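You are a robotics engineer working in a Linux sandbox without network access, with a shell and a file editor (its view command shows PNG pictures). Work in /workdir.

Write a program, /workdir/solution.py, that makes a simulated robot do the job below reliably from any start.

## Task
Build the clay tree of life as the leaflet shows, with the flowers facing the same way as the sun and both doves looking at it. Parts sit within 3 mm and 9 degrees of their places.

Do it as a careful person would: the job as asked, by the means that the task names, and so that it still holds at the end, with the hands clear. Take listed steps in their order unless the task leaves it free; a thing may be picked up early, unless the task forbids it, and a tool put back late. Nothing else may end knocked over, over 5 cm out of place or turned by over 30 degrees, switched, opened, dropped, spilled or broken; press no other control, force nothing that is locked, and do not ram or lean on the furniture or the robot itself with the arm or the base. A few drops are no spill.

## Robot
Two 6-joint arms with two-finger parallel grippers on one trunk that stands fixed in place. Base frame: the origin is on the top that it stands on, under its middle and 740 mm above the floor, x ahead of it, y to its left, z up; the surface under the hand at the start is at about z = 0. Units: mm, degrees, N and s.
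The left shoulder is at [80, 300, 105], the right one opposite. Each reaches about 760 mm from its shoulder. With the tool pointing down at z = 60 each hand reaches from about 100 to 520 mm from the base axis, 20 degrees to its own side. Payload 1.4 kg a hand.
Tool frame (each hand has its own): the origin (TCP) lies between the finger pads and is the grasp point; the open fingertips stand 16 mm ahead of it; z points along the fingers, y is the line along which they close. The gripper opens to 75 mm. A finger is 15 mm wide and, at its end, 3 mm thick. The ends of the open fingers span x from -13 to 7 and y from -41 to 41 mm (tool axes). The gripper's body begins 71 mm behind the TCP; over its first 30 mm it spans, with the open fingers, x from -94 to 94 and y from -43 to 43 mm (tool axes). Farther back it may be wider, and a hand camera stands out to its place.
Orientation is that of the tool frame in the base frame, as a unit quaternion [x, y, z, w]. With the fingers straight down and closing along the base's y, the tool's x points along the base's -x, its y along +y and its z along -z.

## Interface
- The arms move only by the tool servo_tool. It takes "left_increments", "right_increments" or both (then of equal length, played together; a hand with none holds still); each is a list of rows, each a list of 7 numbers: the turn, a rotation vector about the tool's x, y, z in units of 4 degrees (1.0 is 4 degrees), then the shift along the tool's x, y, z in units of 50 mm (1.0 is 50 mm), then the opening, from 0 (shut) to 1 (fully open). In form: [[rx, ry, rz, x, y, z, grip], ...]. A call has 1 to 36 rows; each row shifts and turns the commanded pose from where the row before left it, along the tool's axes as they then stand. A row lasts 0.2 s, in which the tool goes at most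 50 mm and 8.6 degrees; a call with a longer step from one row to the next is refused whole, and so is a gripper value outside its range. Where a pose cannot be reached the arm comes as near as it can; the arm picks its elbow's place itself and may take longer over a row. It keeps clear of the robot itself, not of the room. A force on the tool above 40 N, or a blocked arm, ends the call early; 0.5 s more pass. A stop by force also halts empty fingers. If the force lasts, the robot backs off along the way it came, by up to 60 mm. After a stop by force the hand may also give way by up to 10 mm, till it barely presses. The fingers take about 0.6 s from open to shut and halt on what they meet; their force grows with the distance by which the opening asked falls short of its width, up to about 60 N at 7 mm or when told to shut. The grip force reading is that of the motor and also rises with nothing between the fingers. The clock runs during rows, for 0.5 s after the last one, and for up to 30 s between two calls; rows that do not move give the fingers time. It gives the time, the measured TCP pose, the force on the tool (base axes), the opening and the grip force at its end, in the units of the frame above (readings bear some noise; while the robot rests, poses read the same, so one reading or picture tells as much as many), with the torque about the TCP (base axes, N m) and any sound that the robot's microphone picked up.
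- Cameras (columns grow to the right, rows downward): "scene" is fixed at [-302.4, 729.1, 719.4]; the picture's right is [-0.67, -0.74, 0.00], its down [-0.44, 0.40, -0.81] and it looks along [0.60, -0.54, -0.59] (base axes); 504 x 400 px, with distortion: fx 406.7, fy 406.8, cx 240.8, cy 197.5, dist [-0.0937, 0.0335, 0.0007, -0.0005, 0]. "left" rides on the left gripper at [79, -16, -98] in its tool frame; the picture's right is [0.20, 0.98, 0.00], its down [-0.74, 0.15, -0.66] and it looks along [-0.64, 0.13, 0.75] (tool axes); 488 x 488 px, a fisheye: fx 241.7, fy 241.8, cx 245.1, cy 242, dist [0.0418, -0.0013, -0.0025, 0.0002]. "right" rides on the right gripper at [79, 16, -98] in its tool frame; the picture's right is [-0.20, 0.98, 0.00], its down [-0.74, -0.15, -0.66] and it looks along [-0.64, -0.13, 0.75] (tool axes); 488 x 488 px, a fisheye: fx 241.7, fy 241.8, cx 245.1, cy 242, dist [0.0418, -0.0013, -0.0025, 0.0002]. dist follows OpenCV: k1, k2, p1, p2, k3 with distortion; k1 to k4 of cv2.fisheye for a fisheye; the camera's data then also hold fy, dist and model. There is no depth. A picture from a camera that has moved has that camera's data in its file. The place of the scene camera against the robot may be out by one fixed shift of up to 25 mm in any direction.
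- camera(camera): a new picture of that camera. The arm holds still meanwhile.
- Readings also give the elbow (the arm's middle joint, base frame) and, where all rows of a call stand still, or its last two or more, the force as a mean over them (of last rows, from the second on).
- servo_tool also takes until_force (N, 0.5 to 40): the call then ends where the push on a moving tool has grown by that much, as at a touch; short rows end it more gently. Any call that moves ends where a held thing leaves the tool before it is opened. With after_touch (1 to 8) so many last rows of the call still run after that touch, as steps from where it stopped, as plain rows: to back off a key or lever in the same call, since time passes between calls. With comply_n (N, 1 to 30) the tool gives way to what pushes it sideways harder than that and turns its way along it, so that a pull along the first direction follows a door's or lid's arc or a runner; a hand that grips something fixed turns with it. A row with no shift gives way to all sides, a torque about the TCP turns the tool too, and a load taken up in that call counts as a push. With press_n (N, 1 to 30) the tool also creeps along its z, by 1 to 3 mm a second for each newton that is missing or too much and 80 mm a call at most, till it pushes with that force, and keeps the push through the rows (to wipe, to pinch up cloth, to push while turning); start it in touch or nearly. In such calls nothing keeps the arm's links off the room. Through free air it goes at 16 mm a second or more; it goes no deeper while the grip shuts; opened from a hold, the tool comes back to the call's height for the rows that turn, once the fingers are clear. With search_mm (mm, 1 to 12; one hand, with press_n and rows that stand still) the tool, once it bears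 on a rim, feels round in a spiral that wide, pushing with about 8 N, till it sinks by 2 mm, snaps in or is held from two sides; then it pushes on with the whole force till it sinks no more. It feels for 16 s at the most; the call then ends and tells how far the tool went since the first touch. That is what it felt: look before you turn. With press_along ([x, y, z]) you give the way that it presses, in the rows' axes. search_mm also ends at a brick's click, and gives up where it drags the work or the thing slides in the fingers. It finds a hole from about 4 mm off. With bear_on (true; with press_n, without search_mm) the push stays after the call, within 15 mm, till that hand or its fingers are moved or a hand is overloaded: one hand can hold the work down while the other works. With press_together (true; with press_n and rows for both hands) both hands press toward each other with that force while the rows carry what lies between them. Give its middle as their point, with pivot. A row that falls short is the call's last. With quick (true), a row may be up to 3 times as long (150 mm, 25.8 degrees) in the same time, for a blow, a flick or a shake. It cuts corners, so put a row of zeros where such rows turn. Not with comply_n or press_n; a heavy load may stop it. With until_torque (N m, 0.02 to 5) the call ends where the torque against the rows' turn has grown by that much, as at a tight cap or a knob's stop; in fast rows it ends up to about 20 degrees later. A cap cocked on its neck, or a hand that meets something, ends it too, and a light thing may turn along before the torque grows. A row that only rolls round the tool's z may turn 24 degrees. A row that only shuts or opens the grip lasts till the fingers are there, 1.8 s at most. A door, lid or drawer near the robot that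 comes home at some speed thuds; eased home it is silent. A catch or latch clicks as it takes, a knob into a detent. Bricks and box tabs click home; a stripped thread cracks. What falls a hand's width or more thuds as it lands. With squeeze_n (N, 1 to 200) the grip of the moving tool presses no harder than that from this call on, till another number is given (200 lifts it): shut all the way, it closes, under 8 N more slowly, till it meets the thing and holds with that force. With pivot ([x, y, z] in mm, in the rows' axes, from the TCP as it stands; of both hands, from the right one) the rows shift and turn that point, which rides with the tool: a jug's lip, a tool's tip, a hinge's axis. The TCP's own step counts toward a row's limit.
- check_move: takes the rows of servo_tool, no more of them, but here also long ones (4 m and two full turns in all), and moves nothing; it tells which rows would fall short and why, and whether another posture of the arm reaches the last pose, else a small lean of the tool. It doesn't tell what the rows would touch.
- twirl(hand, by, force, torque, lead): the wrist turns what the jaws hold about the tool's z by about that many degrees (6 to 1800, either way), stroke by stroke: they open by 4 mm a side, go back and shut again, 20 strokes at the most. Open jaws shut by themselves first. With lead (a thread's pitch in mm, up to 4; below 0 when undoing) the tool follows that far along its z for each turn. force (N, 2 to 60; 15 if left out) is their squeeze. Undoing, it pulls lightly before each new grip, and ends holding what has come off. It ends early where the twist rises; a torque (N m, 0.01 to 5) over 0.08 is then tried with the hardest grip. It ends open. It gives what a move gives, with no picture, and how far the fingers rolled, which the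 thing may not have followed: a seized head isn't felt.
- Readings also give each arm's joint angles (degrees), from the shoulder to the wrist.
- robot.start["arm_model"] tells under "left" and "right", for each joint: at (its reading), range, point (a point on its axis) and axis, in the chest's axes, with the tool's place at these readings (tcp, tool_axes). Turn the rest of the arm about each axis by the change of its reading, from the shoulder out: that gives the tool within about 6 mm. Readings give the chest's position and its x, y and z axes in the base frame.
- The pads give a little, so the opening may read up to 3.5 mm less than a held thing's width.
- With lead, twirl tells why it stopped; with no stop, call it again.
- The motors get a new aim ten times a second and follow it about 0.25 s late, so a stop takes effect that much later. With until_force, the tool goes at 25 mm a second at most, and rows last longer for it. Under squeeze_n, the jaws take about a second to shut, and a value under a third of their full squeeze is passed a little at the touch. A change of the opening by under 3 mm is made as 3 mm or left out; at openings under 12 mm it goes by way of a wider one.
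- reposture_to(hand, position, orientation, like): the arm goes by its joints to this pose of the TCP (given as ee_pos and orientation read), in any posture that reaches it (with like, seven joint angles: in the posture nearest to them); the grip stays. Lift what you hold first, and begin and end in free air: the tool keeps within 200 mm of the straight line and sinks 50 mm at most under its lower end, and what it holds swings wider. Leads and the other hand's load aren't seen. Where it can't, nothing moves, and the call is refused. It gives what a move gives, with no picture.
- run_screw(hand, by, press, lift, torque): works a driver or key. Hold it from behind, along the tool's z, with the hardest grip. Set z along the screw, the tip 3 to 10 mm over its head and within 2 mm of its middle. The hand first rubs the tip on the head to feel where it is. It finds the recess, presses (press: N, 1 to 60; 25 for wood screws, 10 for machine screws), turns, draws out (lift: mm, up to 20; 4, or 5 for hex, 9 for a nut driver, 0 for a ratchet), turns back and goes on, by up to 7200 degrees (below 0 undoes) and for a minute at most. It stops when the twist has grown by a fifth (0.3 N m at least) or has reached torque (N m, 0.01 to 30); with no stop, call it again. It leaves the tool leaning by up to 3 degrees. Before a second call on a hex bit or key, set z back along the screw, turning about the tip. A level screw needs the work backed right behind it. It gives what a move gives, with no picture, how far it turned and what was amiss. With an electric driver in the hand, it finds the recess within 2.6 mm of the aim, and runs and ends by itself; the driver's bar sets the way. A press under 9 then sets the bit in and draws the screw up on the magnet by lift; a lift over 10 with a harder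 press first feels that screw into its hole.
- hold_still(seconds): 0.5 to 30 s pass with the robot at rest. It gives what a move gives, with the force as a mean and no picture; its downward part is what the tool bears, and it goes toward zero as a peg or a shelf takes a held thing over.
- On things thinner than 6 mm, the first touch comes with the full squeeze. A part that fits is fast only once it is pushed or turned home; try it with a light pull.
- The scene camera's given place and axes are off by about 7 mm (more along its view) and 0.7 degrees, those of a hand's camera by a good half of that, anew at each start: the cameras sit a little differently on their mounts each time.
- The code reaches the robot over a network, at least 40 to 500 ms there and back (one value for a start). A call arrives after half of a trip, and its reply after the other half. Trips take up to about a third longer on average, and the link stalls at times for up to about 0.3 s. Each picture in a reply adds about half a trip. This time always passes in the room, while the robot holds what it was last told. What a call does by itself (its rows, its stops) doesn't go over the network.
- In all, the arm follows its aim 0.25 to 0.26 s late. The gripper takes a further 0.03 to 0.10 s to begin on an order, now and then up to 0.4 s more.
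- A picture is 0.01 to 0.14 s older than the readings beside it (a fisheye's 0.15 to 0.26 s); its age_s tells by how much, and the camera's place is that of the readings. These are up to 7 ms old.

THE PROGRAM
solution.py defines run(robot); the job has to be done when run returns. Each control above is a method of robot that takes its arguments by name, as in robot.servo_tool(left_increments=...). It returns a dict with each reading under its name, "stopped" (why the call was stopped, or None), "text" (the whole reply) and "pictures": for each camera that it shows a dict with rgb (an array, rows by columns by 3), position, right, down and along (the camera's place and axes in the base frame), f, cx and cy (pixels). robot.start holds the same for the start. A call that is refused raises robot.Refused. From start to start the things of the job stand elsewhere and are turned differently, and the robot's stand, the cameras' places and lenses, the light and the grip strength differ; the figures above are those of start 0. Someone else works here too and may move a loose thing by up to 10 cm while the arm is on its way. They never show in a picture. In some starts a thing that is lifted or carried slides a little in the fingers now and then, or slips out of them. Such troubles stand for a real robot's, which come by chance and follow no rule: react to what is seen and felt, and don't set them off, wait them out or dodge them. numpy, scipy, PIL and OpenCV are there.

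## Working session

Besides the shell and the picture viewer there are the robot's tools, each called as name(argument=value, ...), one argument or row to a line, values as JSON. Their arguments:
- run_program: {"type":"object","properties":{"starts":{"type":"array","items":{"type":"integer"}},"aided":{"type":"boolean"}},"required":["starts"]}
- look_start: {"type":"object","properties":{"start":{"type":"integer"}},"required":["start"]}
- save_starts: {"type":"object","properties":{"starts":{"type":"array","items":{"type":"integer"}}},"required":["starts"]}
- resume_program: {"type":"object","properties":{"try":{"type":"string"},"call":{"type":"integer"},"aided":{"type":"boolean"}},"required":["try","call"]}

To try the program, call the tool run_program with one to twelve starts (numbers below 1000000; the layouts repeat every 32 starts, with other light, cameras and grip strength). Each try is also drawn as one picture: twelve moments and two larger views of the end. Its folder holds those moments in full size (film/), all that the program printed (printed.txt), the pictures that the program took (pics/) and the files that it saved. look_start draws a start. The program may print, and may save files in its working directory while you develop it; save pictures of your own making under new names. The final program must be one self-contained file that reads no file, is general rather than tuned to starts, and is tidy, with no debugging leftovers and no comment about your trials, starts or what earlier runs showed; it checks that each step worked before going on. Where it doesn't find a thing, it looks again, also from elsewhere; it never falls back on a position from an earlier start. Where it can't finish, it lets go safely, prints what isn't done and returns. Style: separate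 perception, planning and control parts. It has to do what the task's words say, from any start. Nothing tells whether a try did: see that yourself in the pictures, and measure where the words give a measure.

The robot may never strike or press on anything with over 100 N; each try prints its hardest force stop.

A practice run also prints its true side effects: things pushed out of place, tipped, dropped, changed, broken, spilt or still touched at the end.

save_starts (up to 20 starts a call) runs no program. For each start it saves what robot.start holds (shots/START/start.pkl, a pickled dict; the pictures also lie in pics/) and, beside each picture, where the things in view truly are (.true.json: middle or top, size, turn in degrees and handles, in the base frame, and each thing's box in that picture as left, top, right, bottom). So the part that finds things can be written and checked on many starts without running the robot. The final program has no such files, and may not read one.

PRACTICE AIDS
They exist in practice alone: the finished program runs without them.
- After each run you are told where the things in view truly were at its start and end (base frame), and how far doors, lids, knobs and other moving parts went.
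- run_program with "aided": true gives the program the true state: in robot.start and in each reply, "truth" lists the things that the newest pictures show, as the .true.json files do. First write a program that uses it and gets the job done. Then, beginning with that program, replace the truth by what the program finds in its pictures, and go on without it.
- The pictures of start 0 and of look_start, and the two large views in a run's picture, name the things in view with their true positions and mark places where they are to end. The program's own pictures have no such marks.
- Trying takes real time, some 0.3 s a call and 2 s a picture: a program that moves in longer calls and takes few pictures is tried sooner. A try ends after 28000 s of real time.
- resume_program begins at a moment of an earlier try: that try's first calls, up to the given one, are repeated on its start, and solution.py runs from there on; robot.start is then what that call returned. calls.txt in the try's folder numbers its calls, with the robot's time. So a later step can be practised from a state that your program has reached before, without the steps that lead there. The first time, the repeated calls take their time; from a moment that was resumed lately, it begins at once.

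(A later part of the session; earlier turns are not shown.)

```bash
cd /workdir && cat src/e_plan.py; cat tmp/hooks.py
```

```text
# ======================================================================
# Planning
# ======================================================================

TILT, OFFSET = 7.0, 2.0

Place = namedtuple('Place', 'kind holder local depth')
Plan = namedtuple('Plan', 'side name grip hold spin score')


def leaflet():
    """The places in the leaflet's order. Of two like places, the far one comes first.

    A place's depth is how far its part goes down from the first touch to its seat.
    """
    def pair(kind, holder, x, y, z=SOCKET_SEAT):
        return [Place(kind, holder, shift(k * x if not y else x, k * y, z), KINDS[kind].stem) for k in (1, -1)]

    def on_post(kind, z):
        return [Place(kind, 'foot', shift(z=FOOT_TOP + z), POST_TOP - FOOT_TOP - z)]

    doves = [Place('dove', 'crown', turn(z=yaw) @ shift(0, CROWN_ARM, SOCKET_SEAT), PEG) for yaw in (0, 180)]
    return (on_post('green bough', 0)
            + pair('apple', 'green bough', SHORT_ARM, 0) + pair('pink flower', 'green bough', 0, LONG_ARM)
            + pair('candle', 'green bough', 0, CUP_ARM, CUP_FLOOR)
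            + on_post('bead', HUB) + on_post('teal bough', HUB + BEAD)
            + pair('yellow flower', 'teal bough', -TEAL_ARM[0], TEAL_ARM[1])
            + pair('blue flower', 'teal bough', TEAL_ARM[0], TEAL_ARM[1])
            + on_post('bead', 2 * HUB + BEAD) + on_post('crown', 2 * HUB + 2 * BEAD) + doves)


def home(kind, at):
    """The place on its board from which a part is taken."""
    return Place(kind.name, None, at, FIGURE_BOARD - kind.rest - kind.tip if kind.stem else 0.0)


def opening_for(grip):
    return min(round(grip.width + 15), 75)


def segment_distance(points, start, end):
    share = np.clip((points - start) @ (end - start) / np.sum((end - start) ** 2), 0, 1)
    return np.linalg.norm(points - start - share[:, None] * (end - start), axis=1)


@lru_cache(None)
def hand_cloud(width):
    return np.vstack([Mesh(finger_skins(width)).cloud(3.5), Mesh(palm_skins(width)).cloud(7.0)])


class Room:
    """What one arm has to keep clear of; if it is `alone`, the other arm is taken to be at rest."""
    FAR, ARMS_APART = 25.0, 138.0

    def __init__(self, planner, side, without=None, alone=False):
        belief = planner.belief
        self.planner, self.belief, self.side, self.arm = planner, belief, side, belief.arms[side]
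        clouds = [transform(belief.pose(name), kind.cloud) for name, kind in belief.kind.items()
                  if name != without and belief.parent[name] != side]
        self.parts = cKDTree(np.vstack(clouds + [np.zeros((1, 3))]))
        self.bodies, self.links = [(np.zeros(3), np.array([0, 0, 700.0]), 60)], []
        for other, arm in belief.arms.items():
            self.bodies.append((arm.points[0] * (1, 1, 0), arm.points[0] + (0, 0, 60), 48))
            if other != side:
                tool = planner.rest(other) if alone else belief.pose(other)
                points = arm.place(arm.solve(tool)[0])[1]
                self.links = list(zip(points[:4], [*points[1:4], tool[:3, 3]]))

    def clearance(self, tool, joints, cloud):
        """The least distance from the arm, and from a cloud that rides on its tool, to anything else."""
        plain, links, _ = self.arm.place(joints)
        points, coarse = transform(tool, cloud), transform(tool, cloud[::4])
        forearm = np.vstack([np.linspace(links[2], links[3], 8), np.linspace(links[3], links[5], 4)])
        spine = np.vstack([forearm, np.linspace(links[5], transform(plain, (0, 0, 16)), 5)])
        to_upper_arm = segment_distance(transform(plain, cloud[::4]), links[1], links[2])
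        gaps = [self.parts.query(points, distance_upper_bound=self.FAR)[0].min(),
                self.parts.query(forearm, distance_upper_bound=self.FAR + 42)[0].min() - 42,
                self.planner.headroom(points[points[:, 2] < 60] if points[:, 2].min() < 60 else coarse, coarse),
                np.min(to_upper_arm - np.where(cloud[::4, 0] > 30, 44, 50))]
        for start, end, radius in self.bodies:
            gaps += [segment_distance(coarse, start, end).min() - radius,
                     segment_distance(forearm, start, end).min() - radius - 42]
        for start, end in self.links:
            gaps += [segment_distance(coarse, start, end).min() - 75,
                     segment_distance(spine, start, end).min() - self.ARMS_APART]
        return min(self.FAR, *gaps)


class Way:
    """A search for a clear way between two postures. Near its ends it may be as tight as they are."""
    LEVERS = np.array([430, 400, 350, 230, 200, 170])

    def __init__(self, room, cloud, first, last):
        self.room, self.arm, self.cloud, self.first, self.last = room, room.arm, cloud, first, last
        self.ends = [(self.arm.place(joints)[0][:3, 3], self._gap(joints)[1] - 2) for joints in (first, last)]

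    def _gap(self, joints):
        reading = self.arm.place(joints)[0]
        tool = ArmError.correct(self.arm, reading, self.room.belief.errors[self.room.side])[0]
        return reading[:3, 3], self.room.clearance(tool, joints, self.cloud)

    def _free(self, joints, margin):
        point, gap = self._gap(joints)
        return gap >= min(margin, *(least + np.linalg.norm(point - end) / 10 for end, least in self.ends))

    def _fill(self, *knots):
        """Joint angles in even steps from knot to knot."""
        path = []
        for start, end in zip(knots, knots[1:]):
            count = int(np.ceil(np.max(np.abs(end - start) * self.LEVERS) / 16))
            path += [start + (end - start) * (k + 1) / count for k in range(count)]
        return path or [knots[-1]]

    def through(self, knots, margin):
        """The path through these postures if it is clear, else None."""
        path = self._fill(*knots)
        order = np.argsort(np.arange(len(path)) % 4, kind='stable')
        return path if all(self._free(path[k], margin) for k in order) else None

    def explore(self, margin):
        """Grows trees of clear paths from both ends until they meet."""
        rng, trees = np.random.default_rng(0), ([[self.first]], [[self.last]])

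        def grow(tree, aim, most):
            branch = min(tree, key=lambda branch: np.linalg.norm((branch[-1] - aim) * self.LEVERS))
            steps = list(takewhile(lambda joints: self._free(joints, margin), self._fill(branch[-1], aim)[:most]))
            tree += [branch + [joints] for joints in steps[::-3]]
            return branch + steps[-1:]

        for side in (0, 1) * 400:
            aim = self.first + rng.random() * (self.last - self.first) + rng.normal(size=6) * 170 / self.LEVERS
            own = grow(trees[side], self.arm.within_limits(aim), 6)
            other = grow(trees[1 - side], own[-1], None)
            if np.allclose(own[-1], other[-1]):
                return self._shorten((own + other[-2::-1])[::1 - 2 * side], margin)
        return None

    def _shorten(self, knots, margin):
        kept, at = [knots[0]], 0
        while at < len(knots) - 1:
            at = next(k for k in range(len(knots) - 1, at, -1)
                      if k == at + 1 or self.through([knots[at], knots[k]], margin))
            kept.append(knots[at])
        return self._fill(*kept)


class Planner:
    """Chooses grips, leans, viewpoints and paths."""

    def __init__(self, belief):
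        self.belief, self.boards, self.limits, self.shunned = belief, np.zeros((0, 4)), {}, []
        self.lens = {side: Mesh(lens_skins(belief.local[side + ' camera'])).cloud(3.5) for side in belief.arms}

    def note_table(self):
        """Boards lie under the parts that are laid out; what stands beyond the farthest ones is unknown."""
        belief = self.belief
        self.boards = np.array([(*belief.pose(name)[:2, 3], belief.kind[name].radius + 30, belief.kind[name].rest)
                                for name in belief.laid_out()]).reshape(-1, 4)
        points = np.vstack([transform(belief.pose(name), belief.kind[name].sparse) for name in belief.kind])
        self.limits = {sign: points[sign * points[:, 1] > 0, 0].max(initial=400) + 10 for sign in (1, -1)}

    def headroom(self, low, coarse):
        on_board = np.linalg.norm(low[:, None, :2] - self.boards[:, :2], axis=2) < self.boards[:, 2]
        gap = np.min(low[:, 2] - np.max(on_board * self.boards[:, 3], 1, initial=0))
        for sign, limit in self.limits.items():
            beyond = coarse[sign * coarse[:, 1] > 120]
            gap = np.min(limit + 0.6 * beyond[:, 2] - beyond[:, 0], initial=gap)
        return gap

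    def cloud(self, side, width, load=False):
        """The hand with its camera, and with what it holds, in the tool's frame."""
        clouds = [hand_cloud(round(width)), self.lens[side]]
        held = self.belief.held_by(side)
        if load and held:
            clouds.append(transform(self.belief.local[held], self.belief.kind[held].cloud))
        return np.vstack(clouds)

    def joints(self, side, tool):
        return self.belief.arms[side].solve(self.belief.reading_for(side, tool))

    def seat(self, place):
        return self.belief.pose(self.belief.only(place.holder)) @ place.local

    def ease(self, room, tool, cloud, rise):
        """Rates a pose and the way straight up from it, by joint margins and clearance: 0 (won't do) to 1."""
        if min(room.arm.solve(shift(z=z) @ tool)[1] for z in (0, rise)) < -8:
            return 0.0
        (low, margin), (high, high_margin) = (self.joints(room.side, shift(z=z) @ tool) for z in (0, rise))
        margin, gap = min(margin, high_margin), room.FAR
        for share in (0, 0.5, 1):
            if margin > 0 and gap > 3:
                gap = min(gap, room.clearance(shift(z=share * rise) @ tool, low + share * (high - low), cloud))
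        troubles = sum(side == room.side and np.all(np.less(gap_between(bad, tool), (25, 13)))
                       for side, bad in self.shunned)
        return np.tanh(max(margin, 0) / 7) * np.tanh(max(gap - 3, 0) / 6) * 0.2 ** troubles

    def holds(self, kind, side):
        """The ways of gripping a kind of part in which the open hand is clear of it."""
        own = cKDTree(kind.cloud)
        for grip in kind.grips:
            cloud = self.cloud(side, opening_for(grip))
            for pitch, yaw in product(grip.pitches, grip.yaws):
                hold = shift(*grip.point) @ tool_down(yaw, pitch) @ shift(2, 0, -grip.reach)
                if own.query(transform(hold, cloud), distance_upper_bound=4)[0].min() > 3.5:
                    yield grip, yaw, pitch, hold

    def shun(self, side, tool):
        """Notes a pose that has given trouble."""
        self.shunned.append((side, tool))

    def choose(self, place, names):
        """The best arm, part and grip for a place, or None."""
        kind, seat, plans = KINDS[place.kind], self.seat(place), []
        for side in self.belief.arms:
            rooms, placings = {name: Room(self, side, name, True) for name in names}, {}
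            for (grip, yaw, pitch, hold), name in product(self.holds(kind, side), rooms):
                cloud, picking = self.cloud(side, opening_for(grip)), None
                way = np.linalg.norm(self.belief.pose(name)[:2, 3] - self.belief.arms[side].points[0, :2])
                for spin in range(-180, 180, kind.period or 15) if kind.period < 360 else [0]:
                    key = grip.point, pitch, (yaw, spin) if kind.period > 90 else wrap(yaw + spin)
                    if key not in placings:
                        placings[key] = self.ease(rooms[name], seat @ turn(z=spin) @ hold, cloud, place.depth + 8)
                    if placings[key] and picking is None:
                        picking = self.ease(rooms[name], self.belief.pose(name) @ hold, cloud, 40)
                    if placings[key] and picking:
                        cost = abs(pitch - grip.best) / 60 + abs(spin) / {0: 1500, 90: 900}.get(kind.period, 150) + way / 2000
                        plans.append(Plan(side, name, grip, hold, spin, np.log(picking * placings[key]) - cost))
        return max(plans, key=lambda plan: plan.score, default=None)

    def poised(self, place, spin, height, offset=(0, 0), tilt=(0, 0)):
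        """A part's pose with its tip at a height above the first touch, set off sideways and leaning."""
        tip = KINDS[place.kind].tip
        return (self.seat(place) @ shift(*offset, tip + place.depth + height) @ turn(-tilt[1], tilt[0])
                @ turn(z=spin) @ shift(z=-tip))

    def corners(self, side, place, spin, width):
        """The directions of the hole's corners toward which the held part may lean, the easiest first."""
        room, cloud = Room(self, side), self.cloud(side, width)
        hold = inverse(self.belief.local[self.belief.held_by(side)])
        corners = unit(list(product((1, -1), repeat=2)))
        ease = np.array([self.ease(room, self.poised(place, spin, -3, 5 * corner, TILT * corner) @ hold, cloud, 12)
                         for corner in corners])
        return [corners[k] for k in np.argsort(-ease) if ease[k] >= 0.5 * ease.max()]

    def _within_reach(self, side, tool, slack):
        return self.belief.arms[side].nearest(self.belief.reading_for(side, tool), slack)

    def _arches(self, side, goal, slack):
        """Postures by which to go up, over and down to a pose, the lowest first."""
        arm, start = self.belief.arms[side], self.belief.pose(side)
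        lowest = min(start[2, 3], goal[2, 3])
        for rise, out in sorted(product(range(0, 260, 25), (0, 50, 100, -50)), key=lambda p: p[0] + 0.7 * abs(p[1])):
            up, down = ([self._within_reach(side, shift(z=np.clip(lowest + rise - end[2, 3], 0, most)) @ end, slack)
                         for most in (30, None)] for end in (start, goal))
            middle = arm.place((up[1] + down[1]) / 2)[0]
            middle[:2, 3] += out * unit(middle[:2, 3] - arm.points[0, :2])
            yield *up, arm.within_limits(arm.solve(middle)[0], slack), *down[::-1]

    def route(self, side, goal, width, slack):
        """Readings along a clear way to a pose, with some slack to the joints' limits; None if there is none."""
        arm = self.belief.arms[side]
        first, last = arm.solve(self.belief.readings[side])[0], self._within_reach(side, goal, slack)
        way = Way(Room(self, side), self.cloud(side, width, load=True), first, last)
        arches = (way.through([first, *arch, last], margin) for margin in (14, 8) for arch in self._arches(side, goal, slack))
        path = next(filter(None, arches), None) or way.explore(10) or way.explore(5)
        return path and [arm.place(joints)[0] for joints in path]

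    def lookouts(self, side):
        """Poses from which an arm's camera sweeps its side of the table."""
        sign, shoulder = (1 if side == 'left' else -1), self.belief.arms[side].points[0]
        sweep = {'left': ((0, 280), (45, 250), (15, 220), (-35, 240)), 'right': ((0, 280), (0, 210), (-25, 220), (-35, 310))}
        more = ((-10, 350), (-45, 270), (25, 310), (-62, 260), (60, 300), (-10, 200))
        return [shift(*shoulder[:2], 215) @ turn(z=sign * bearing) @ shift(reach) @ tool_down(0, 14)
                for bearing, reach in sweep[side] + more]

    def is_clear(self, side, tool, room=None):
        """Whether a pose is in reach and well away from everything, however far the fingers are open."""
        if self.belief.arms[side].solve(tool)[1] < -12:
            return False
        joints = self._within_reach(side, tool, 0.03)
        cloud = np.vstack([self.cloud(side, 75, load=True), hand_cloud(20)])
        return (room or Room(self, side)).clearance(tool, joints, cloud) > 22

    def rest(self, side):
        """Where an idle arm waits."""
        shoulder = self.belief.arms[side].points[0]
        return shift(*shoulder[:2], 200) @ turn(z=35 * np.sign(shoulder[1])) @ shift(340) @ tool_down(0, 18)

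    def viewpoints(self, side, point, count):
        """Poses from which a point shows clear of the fingers: well apart, and the handiest first."""
        room, mount, options, chosen = Room(self, side), self.belief.local[side + ' camera'], [], []
        for yaw, pitch, distance, ahead in product(range(-150, 180, 30), range(0, 60, 15), (200, 260, 320), (0.45, 0.8)):
            tool = tool_down(yaw, pitch)
            tool[:3, 3] = point - tool[:3, :3] @ transform(mount, distance * unit([0, -ahead, 1]))
            options.append((np.dot(gap_between(self.belief.pose(side), tool), (1, 2)) + 1.5 * distance, tool))
        for _, tool in sorted(options, key=lambda option: option[0]):
            if (len(chosen) < count and all(gap_between(tool, other)[0] > 50 for other in chosen)
                    and self.joints(side, tool)[1] > 2 and self.is_clear(side, tool, room)):
                chosen.append(tool)
        return chosen


# ---- development hooks ----
import pickle, time, traceback, os
np.set_printoptions(precision=1, suppress=True, linewidth=200)
_LOG = open('log.txt', 'w', buffering=1)
_N = {'look': 0, 'call': 0, 'time': 0, 'place': None, 'b': None}
def say(*a, loud=False):
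    print(_N['call'], *a, file=_LOG)
    if loud: print(*a)
def _v(a, d=1): return ','.join(f'{x:.{d}f}' for x in a)
def _short(n): return ''.join(w[:2] for w in n.split())
def _overlay(eyes, sc=2):
    names, d = eyes.draw(eyes.belief); p = eyes.picture
    im = cv2.resize((255*(p.rgb[:, :, ::-1]/255)**0.8).astype(np.uint8), None, fx=sc, fy=sc, interpolation=cv2.INTER_CUBIC)
    for i, n in enumerate(names):
        c = d.contour(i, 2.5)
        for q in p.pixels(transform(d.local[i], c.points)): cv2.circle(im, tuple(np.int32(((q+.5)*sc-.5)*16)), 10, (0, 255, 0) if n in eyes.fits else (255, 0, 255), -1, cv2.LINE_AA, 4)
    return im[::-1, ::-1]
class _Robot:
    def __init__(s, r): s.r = r; s.start = r.start
    def __getattr__(s, k):
        f = getattr(s.r, k)
        if k == 'Refused': return f
        def g(*a, **kw):
            out = f(*a, **kw); _N['call'] += 1; _N['time'] = out.get('time', _N['time']); _N['reply'] = out
            if out.get('stopped') or 'out of reach' in out['text'] or 'thud' in out['text'] or 'sound' in out['text']:
                say('REPLY', out.get('stopped'), [l for l in out['text'].split('\n') if not l.startswith(('left_', 'right_', 'time', 'chest'))])
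            return out
        return g
def _state(b):
    if b is None: return None
    return dict(belief={k: v for k, v in vars(b.belief).items() if k not in ('arms', 'kind', '_frames')}, kind={n: k.name for n, k in b.belief.kind.items()},
                imprints={n: vars(i) for n, i in _N['eyes'].imprints.items() if b.belief.parent[n] in b.arms}, eyes={k: v for k, v in vars(_N['eyes']).items() if k not in ('belief', 'picture', 'fits', 'imprints')}, planner={k: v for k, v in vars(b.planner).items() if k != 'belief'},
                arms={s: a.opening for s, a in b.arms.items()})
def _wrap(cls, name, before=None, after=None):
    f = getattr(cls, name)
    def g(self, *a, **k):
        if before: before(self, *a, **k)
        try: out = f(self, *a, **k)
        except Trouble as t:
            if not getattr(t, 'said', 0): say('TROUBLE in', name, t, loud=True); t.said = 1
            raise
        if after: after(self, out, *a, **k)
        return out
    setattr(cls, name, g)
def _pre_absorb(e, side, data, width, focus=()):
    _N['eyes'] = e; _N['look'] += 1; os.makedirs('looks', exist_ok=True)
    pickle.dump((_state(_N['b']), side, data, width, focus), open(f"looks/{_N['look']:03d}.pkl", 'wb')); _N['t0'] = time.process_time()
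def _post_absorb(e, out, side, data, width, focus=()):
    say('look', _N['look'], side[0], *(['absent', out] if out else []), ' '.join(f"{_short(n)}:{100*f.edges:.0f}/{100*f.paint:.0f}" for n, f in e.fits.items() if not focus or n in focus or (_N['place'] and e.belief.kind.get(n) is KINDS.get(_N['place'].holder))), _rel(side), _truth(e, focus))
    cv2.imwrite(f"looks/{_N['look']:03d}.jpg", _overlay(e))
def _truth(e, focus):
    things = (_N.get('reply') or {}).get('truth'); b = e.belief; out = []
    if isinstance(things, dict): things = things.get('things')
    if not things or not focus or not _N['place']: return ''
    for n in (focus[0], b.only(_N['place'].holder)):
        if n in b.kind:
            pts = b.kind[n].loose.points; c = transform(b.pose(n), (pts.min(0)+pts.max(0))/2)
            t = min(things, key=lambda t: np.linalg.norm(t.get('centre', [1e4]*3)-c)+50*(b.kind[n].name.split()[-1] not in t['name']))
            out.append(f"T[{_short(n)} {_v(t['centre']-c)} tilt {t['tilt']}/{lean(b.pose(n)):.1f} yaw {wrap(t['yaw']-heading(b.pose(n)), 90):.1f}]")
    return ' '.join(out)
def _rel(side):
    if _N['b'] is None: return ''
    b, place = _N['b'].belief, _N['place']; n = b.held_by(side)
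    if not n or place is None: return ''
    k = b.kind[n]; r = inverse(b.pose(b.only(place.holder)) @ place.local) @ b.pose(n); tip = transform(r, (0, 0, k.tip)) - (0, 0, k.tip + place.depth)
    if np.linalg.norm(tip[:2]) > 40: return f'inhand {_v(b.local[n][:3, 3])}'
    return f'tip {_v(tip)} lean {_v(np.degrees(r[:2, 2]))} yaw {wrap(heading(r), 90):.1f} inhand {_v(b.local[n][:3, 3])} sd {b.tip_doubt(n):.1f}'
def _post_play(arm, out, poses, *a, **k):
    r = _N['reply']; s = arm.side
    say('  ', s[0], *([] if 'tip' in _rel(s) and len(poses) == 1 else [len(poses), _v(arm.belief.pose(s)[:3, 3])]), 'lag', _v(arm.command[:3, 3]-arm.reading[:3, 3]), 'F', _v(r[s+'_ft_force'], 0), 'w', arm.width, _rel(s).split('inhand')[0])
def _post_choose(p, plan, *a, **k):
    if plan: h = plan.hold; say('PLAN', plan.name, plan.side, np.round(plan.grip.point), 'yaw %.0f pitch %.0f' % (np.degrees(np.arctan2(-h[0, 1], h[1, 1])), np.degrees(np.arcsin(-h[2, 0]))), 'spin', plan.spin, 'score %.2f' % plan.score)
def _pre_fill(b, place):
    _N['place'] = place; say('FILL', place.kind, place.local[:3, 3], 'time', _N['time'])
    pickle.dump((_state(b), _N['steps'].index(place.local.tobytes()+place.kind.encode())), open(f"state_{_N['call']}.pkl", 'wb'))
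def _post_survey(b, out):
    for n in b.belief.kind: say(n, b.belief.pose(n)[:3, 3], round(heading(b.belief.pose(n))), b.eyes.votes[n], *['on'] * (b.belief.parent[n] is not None))
def _post_release(c, out, place, spin, left):
    t = twist_between(place.local, c.belief.local[c.name]); say('PLACED', c.name, t[:3], np.degrees(t[3:]), 'holder', np.degrees(rotvec(c.belief.local[c.belief.only(place.holder)])), '' if out else 'BAD', loud=not out)
_wrap(Eyes, 'absorb', _pre_absorb, _post_absorb)
_wrap(Eyes, 'find', None, lambda e, out, name, *a: out and say('found', name, e.belief.pose(name)[:3, 3], round(heading(e.belief.pose(name))), '%.2f %.2f' % e.fits[name][3:]))
_wrap(Eyes, '_commit', lambda e, trial, seen, jolted: jolted and say('NOTE jolt', _N.get('cmp'), *[n+' '+_v(twist_between(e.belief.local[n], trial.local[n])*[1, 1, 1, 57, 57, 57]) for n in jolted]))
_wrap(Belief, 'forget', lambda b, name: say('forget', name))
_wrap(Arm, 'play', None, _post_play)
_wrap(Planner, 'choose', None, _post_choose)
_wrap(Builder, 'fill', _pre_fill)
_wrap(Imprint, 'compare', None, lambda s, out, p, d: _N.update(cmp=f'{out[0]} {out[1]:.2f}'))
_wrap(Belief, 'touch', lambda b, n, *a: say('NOTE touch', _rel(b.parent[n])), lambda b, out, n, *a: say('touched', _rel(b.parent[n])))
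_wrap(Scout, 'survey', lambda s: say('survey'), _post_survey)
_wrap(Scout, 'inspect', lambda s, a: say('inspect'), lambda s, out, a: say('inspected', {_short(n): s.eyes.votes[n] for n in s.belief.kind}))
_wrap(Carrier, 'release', lambda *a: say('release'), _post_release)
_wrap(Carrier, 'push_home', lambda *a: say('push_home'), lambda c, out, place, path: say('LEFT %.1f' % out, 'origin', _v(c.sight_line(place)[0])))
_wrap(Carrier, 'put_back', lambda c, place: (say('NOTE put_back', loud=True), _N.update(keep=_N['place'], place=place)), lambda *a: _N.update(place=_N['keep']))
for _m in ('pick', 'plug', 'thread', 'line_up', 'lower', 'dip', 'feel_rim', 'find_again', 'approach', 'watch'): _wrap(Carrier, _m, lambda *a, _m=_m, **k: _m != 'watch' and say(_m))
_wrap(Scout, 'seek', lambda *a: say('NOTE seek'))
_wrap(Arm, 'travel'); _wrap(Arm, 'reach')
def run(robot):
    t0 = time.time(); rb = _Robot(robot); steps = STEPS
    _N['look'] = 0; _N['steps'] = [p.local.tobytes()+p.kind.encode() for p in leaflet()]
    if RESUME:
        import base64, zlib
        first, (state, step), _N['call'] = pickle.loads(zlib.decompress(base64.b64decode(RESUME)))
        now = rb.start; rb.start = first
    b = _N['b'] = Builder(rb)
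    pickle.dump(rb.start, open('start.pkl', 'wb'))
    if RESUME:
        vars(b.belief).update(state['belief']); b.belief.kind = {n: KINDS[k] for n, k in state['kind'].items()}; b.belief._frames = {}
        vars(b.scout.eyes).update(state['eyes']); vars(b.planner).update(state['planner'])
        for s, a in b.arms.items(): a.opening = state['arms'][s]; a.reading = a.command = b.belief.readings[s]; a.width = now.get(s+'_grip_width', a.opening)
        b.scout.survey = lambda: delattr(b.scout, 'survey'); steps = steps or range(step, len(_N['steps']))
    if steps is not None:
        all_steps = leaflet(); globals()['leaflet'] = lambda: [all_steps[k] for k in steps]
    try: b.build()
    except Exception: say(traceback.format_exc(), loud=True)
    print('calls', _N['call'], 'looks', _N['look'], 'real %.0f' % (time.time()-t0), 'cpu %.0f' % time.process_time())
```

```bash
cd /workdir && awk '$1>=609' runs/023_start36/log.txt | cut -c1-220 | head -70; echo; awk '$1>=399' runs/023_start28/log.txt | cut -c1-260 | head -40
```

```text
609 look 146 r tebo1:83/90 blfl1:64/82  
609 PLACED blue flower 1 [-0.1  0.1  0.7] [ 1.8  0.2 -0.4] holder [ 0.5 -0.1  0.3] 
609 FILL bead [  0.    0.  118.2] time 1369.1
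609 PLAN bead 1 left [ 0  0 20] yaw -30 pitch 25 spin 0 score -0.85
611    r 49 338.1,-495.6,202.0 lag 0.5,0.6,-2.3 F 1,-1,2 w 26.1 
611 pick
612    l 23 249.8,417.0,76.3 lag -0.4,-0.9,-0.1 F 1,-0,0 w 54.3 
613 look 147 l be1:87/98 fo1:68/70  
614    l 1 248.7,417.2,56.9 lag 0.2,-0.4,-0.5 F 1,0,0 w 54.3 
615 look 148 l fo1:72/75 be1:97/100  
616    l 1 249.5,416.4,36.4 lag -0.5,0.3,-0.0 F 0,-0,1 w 54.3 
617 look 149 l fo1:64/80  
618    l 1 250.9,418.2,76.0 lag -1.6,-1.0,0.5 F 1,-0,-0 w 54.3 
618 TROUBLE in pick the bead was not where it had been
618 survey
619    l 21 340.3,299.8,216.4 lag -0.3,0.8,-0.9 F -1,0,-1 w 54.3 
620 look 150 l le:94/100 be1:77/98 fo1:72/82  
621    l 23 234.4,476.6,216.6 lag 2.1,0.3,-2.1 F 0,-0,0 w 54.3 
622 look 151 l le:88/93 cr1:83/88 be1:81/99  
623    l 15 272.4,356.6,215.4 lag 0.3,0.2,-0.2 F 1,-0,1 w 54.3 
624 look 152 l le:73/97 cr1:87/92 be1:76/100 grbo1:82/73  
625    l 25 255.3,163.1,214.3 lag 1.1,-0.4,0.5 F 0,0,-1 w 54.3 
626 look 153 l le:81/85 fo1:76/75 tebo1:81/84 grbo1:72/81 yefl1:53/87 blfl2:61/78 ap2:90/96 pifl2:51/85 ca1:94/100 yefl2:44/82 blfl1:63/80 ca2:70/97 ap1:62/92 pifl1:48/76  
626 green bough 1 [228.   88.6  34.5] -1 119 on
626 bead 1 [253.9 413.2   9. ] 0 3
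626 bead 2 [228.7  88.6  61. ] 59 36 on
626 crown 1 [179.5 444.5   9. ] -2 2
626 teal bough 1 [227.8  88.9  92.4] -1 69 on
626 foot 1 [228.   88.6   0.2] -1 111
626 pink flower 1 [226.2   9.4  67.8] -2 53 on
626 blue flower 1 [257.7  36.2 125.6] -1 61 on
626 apple 1 [290.   87.4  67.4] -1 62 on
626 dove 1 [ 278.9 -307.9   21.7] 1 38
626 dove 2 [ 400.8 -233.    22. ] 1 52
626 candle 1 [231.  211.6  67.8] -1 61 on
626 candle 2 [224.7 -34.3  67.8] -1 52 on
626 yellow flower 1 [197.9 141.8 125.5] -1 49 on
626 blue flower 2 [259.8 140.4 125.9] 0 45 on
626 apple 2 [166.2  90.4  67.6] -1 53 on
626 pink flower 2 [229.8 168.7  67.6] -2 43 on
626 yellow flower 2 [196.1  37.  125.5] -2 48 on
626 PLAN bead 1 left [ 0  0 20] yaw -30 pitch 25 spin 0 score -0.84
626 pick
628    l 35 250.1,414.8,75.4 lag -1.3,1.0,0.1 F 0,0,1 w 54.3 
629 look 154 l be1:91/98 fo1:70/69  
630    l 1 248.2,417.3,56.4 lag 0.6,-0.9,-0.1 F 0,0,1 w 54.3 
631 look 155 l fo1:72/74 be1:95/100  
632    l 1 248.8,417.1,37.3 lag -0.0,-0.4,-1.1 F 0,0,1 w 54.3 
633    l 1 248.6,416.4,35.6 lag 0.2,-0.1,0.6 F -0,0,0 w 54.3 
634 look 156 l fo1:75/80  
635    l 1 249.7,416.2,75.2 lag -1.4,0.8,1.3 F 0,1,-1 w 54.3 
635 TROUBLE in pick the bead was not where it had been
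635 survey
636    l 21 340.2,299.7,216.8 lag -0.2,0.8,-1.5 F -1,0,-2 w 54.3 
637 look 157 l le:94/100 be1:76/97 fo1:79/79  
638    l 23 235.0,477.0,215.3 lag 1.6,-0.1,-0.8 F 0,0,-0 w 54.3 
639 look 158 l le:89/94 cr1:87/89 be1:75/100  
640    l 15 272.4,356.3,214.8 lag 0.3,0.5,0.4 F 1,1,-0 w 54.3 
641 look 159 l le:75/98 cr1:88/90 be1:70/100 grbo1:87/81  
642    l 25 255.1,163.4,215.7 lag 1.6,-0.9,-0.9 F -0,1,-1 w 54.3 
643 look 160 l le:80/86 fo1:78/74 tebo1:79/88 grbo1:77/81 yefl1:57/88 blfl2:62/78 ap2:87/95 pifl2:52/83 ca1:91/99 yefl2:44/79 blfl1:62/78 ca2:80/97 ap1:65/90 pifl1:49/73  
643 green bough 1 [227.9  88.7  34.5] -1 124 on
643 bead 1 [253.8 413.2   9. ] 0 3
643 bead 2 [228.7  88.7  61. ] 59 36 on
643 crown 1 [179.4 444.4   9. ] -2 2
643 teal bough 1 [227.8  89.   92.3] -1 70 on
643 foot 1 [227.9  88.7   0.2] -1 116
643 pink flower 1 [226.1   9.5  67.7] -2 54 on
643 blue flower 1 [257.5  36.3 125.4] -1 62 on
643 apple 1 [290.   87.5  67.3] -1 63 on

399 look 94 l fo1:81/77 be2:97/99  
399 PLACED bead 2 [0.2 0.1 0.2] [ 0.2  0.4 60.3] holder [0.2 0.3 1.8] 
399 FILL teal bough [ 0.   0.  92.2] time 874.9
399 PLAN teal bough 1 left [31. 52. 27.] yaw -31 pitch 25 spin 0 score -0.11
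399 pick
402    l 76 208.0,361.2,80.0 lag 1.7,-0.2,1.9 F 1,1,1 w 34.1 
403 look 95 l tebo1:85/90 fo1:77/78  
404    l 1 210.9,360.4,63.7 lag -0.8,0.2,-0.8 F -1,-0,1 w 34.1 
405 look 96 l tebo1:87/95 fo1:75/79  
406    l 1 209.1,360.7,42.5 lag 1.3,-0.8,0.5 F 0,-1,0 w 34.1 
407    l 1 211.4,360.1,41.7 lag -1.2,0.3,0.7 F 0,-0,-0 w 34.1 
408    l 1 211.3,360.7,42.2 lag -1.0,-0.4,0.1 F 0,1,1 w 34.1 
409    l 1 210.2,359.9,42.5 lag 0.1,0.5,-0.1 F 0,0,0 w 34.1 
410 look 97 l tebo1:83/93 fo1:75/74  
411    l 1 210.1,360.3,41.4 lag 0.1,0.2,1.1 F -0,-0,-0 w 34.1 
412    l 0 209.8,360.2,41.6 lag 0.4,0.3,1.1 F 1,0,1 w 18.2 
413 look 98 l tebo1:83/92 cr1:86/98 be1:82/98 fo1:81/76 grbo1:75/85 ca1:91/100 pifl2:71/83  
414 REPLY stopped in row 10 (left hand): the held thing left the tool; the commanded pose is now the measured one ["left joints allow a turn about the tool's z of: [50.0, -210.0]", 'stopped in row 10 (left hand): the held thing left the tool; the commanded pos
414 TROUBLE in play the arm was stopped
414 NOTE put_back
415    l lag -1.0,-0.7,0.4 F -1,-1,-2 w 0.0 tip 1.4,0.7,53.8 lean -0.2,0.2 yaw -0.1 
415 approach
416    l 5 219.6,362.8,58.4 lag -9.4,-1.8,-6.2 F 0,1,7 w 0.0 tip 10.7,2.4,15.3 lean -2.9,-0.5 yaw -0.6 
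416 forget teal bough 1
417    l 0 222.9,364.9,60.0 lag -12.7,-3.8,-8.1 F -0,1,9 w 33.8 
417 TROUBLE in watch the teal bough has slipped out
418    l 27 333.0,493.6,185.2 lag 5.6,1.3,16.7 F -2,-1,-1 w 34.1 
```

```bash
cd /workdir && cat tmp/z2.py tmp/dev.py; python tmp/z2.py 023_start36 "[148,149]" 140; grep -n "REPLY" runs/023_start28/log.txt | cut -c1-700
```

```text
exec(open('tmp/dev.py').read())
run=sys.argv[1]; ims=[]; raws=[]
for i in eval(sys.argv[2]):
    B,E,side,data,w,f=restore(run,i); E.absorb(side,data,w,f); n=B.held_by(side) or (f[0] if f else None)
    if len(sys.argv)>4: n=sys.argv[4]
    r=int(sys.argv[3]); pt=transform(B.pose(n),(0,0,8)); print(i,n,B.local[n][:3,3],E.fits[n][3:] if n in E.fits else None)
    ims.append(zoom(E,pt,r,240//r)); raws.append(zoom(E,pt,r,240//r,True))
grid(raws+ims,len(ims))
import sys,pickle,time,json,glob,os
for f in sorted(glob.glob('/workdir/src/*.py')): exec(compile(open(f).read(),f,'exec'))
np.set_printoptions(precision=2,suppress=True,linewidth=170)
def rd(r,s): return pose(r[s+'_ee_pos'],Rotation.from_quat(r[s+'_orientation']).as_matrix())
def overlay(eyes,sc=2,gam=0.8):
    names,d=eyes.draw(eyes.belief); p=eyes.picture
    im=cv2.resize((255*(p.rgb[:,:,::-1]/255)**gam).astype(np.uint8),None,fx=sc,fy=sc,interpolation=cv2.INTER_CUBIC)
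    for i,n in enumerate(names):
        c=d.contour(i,1.5 if sc>2 else 2.5)
        for q in p.pixels(transform(d.local[i],c.points)): cv2.circle(im,tuple(np.int32(((q+.5)*sc-.5)*16)),10 if sc<4 else 16,(0,255,0) if n in eyes.fits else (255,0,255),-1,cv2.LINE_AA,4)
    return im[::-1,::-1]
def grid(ims,c,f='/workdir/tmp/o.png'):
    while len(ims)%c: ims.append(ims[0]*0)
    cv2.imwrite(f,np.vstack([np.hstack(ims[i:i+c]) for i in range(0,len(ims),c)]))
def short(n): return ''.join(w[:2] for w in n.split())
def restore(run,i):
    S,side,data,width,focus=pickle.load(open(f'/workdir/runs/{run}/looks/{i:03d}.pkl','rb'))
    s=int(run.split('start')[1]); f=f'/workdir/runs/{run}/start.pkl'
    st=pickle.load(open(f if os.path.exists(f) else f'/workdir/shots/{s}/start.pkl','rb'))
    arms={k:Kinematics(st,k) for k in('left','right')}
    B=Belief(arms,{k:np.eye(4) for k in arms}); B.__dict__.update(S['belief']); B.kind={n:KINDS[k] for n,k in S['kind'].items()}; B._frames={}
    E=Eyes(B); E.__dict__.update(S['eyes'])
    for n,v in S.get('imprints',{}).items(): E.imprints[n]=object.__new__(Imprint); vars(E.imprints[n]).update(v)
    return B,E,side,data,width,focus
def zoom(E,point,r=30,sc=8,raw=False):
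    p=E.picture; names,d=E.draw(E.belief); c=np.int32(p.project(np.array(point,float))); c=np.clip(c,r,487-r)
    im=cv2.resize((255*(p.rgb[c[1]-r:c[1]+r,c[0]-r:c[0]+r,::-1]/255)**.8).astype(np.uint8),None,fx=sc,fy=sc,interpolation=cv2.INTER_CUBIC)
    if not raw:
      for i,n in enumerate(names):
        ct=d.contour(i,1.0); px=p.pixels(transform(d.local[i],ct.points))
        if not len(px): continue
        off,sure,_=match_contour(p,ct,px,2)
        for q,o,w in zip(px,off,sure): cv2.circle(im,tuple(np.int32(((q-c+r+.5)*sc-.5)*16)),18,(0,255,0) if abs(o)<.9 and w>.3 else (0,0,255) if w>.3 else (0,0,0),-1,cv2.LINE_AA,4)
    return im[::-1,::-1].copy()
148 bead 1 [254.02 413.4    9.  ] (np.float64(0.9658507258467647), np.float64(1.0))
149 bead 1 [254.05 413.37   9.  ] None
546:414 REPLY stopped in row 10 (left hand): the held thing left the tool; the commanded pose is now the measured one ["left joints allow a turn about the tool's z of: [50.0, -210.0]", 'stopped in row 10 (left hand): the held thing left the tool; the commanded pose is now the measured one']
```

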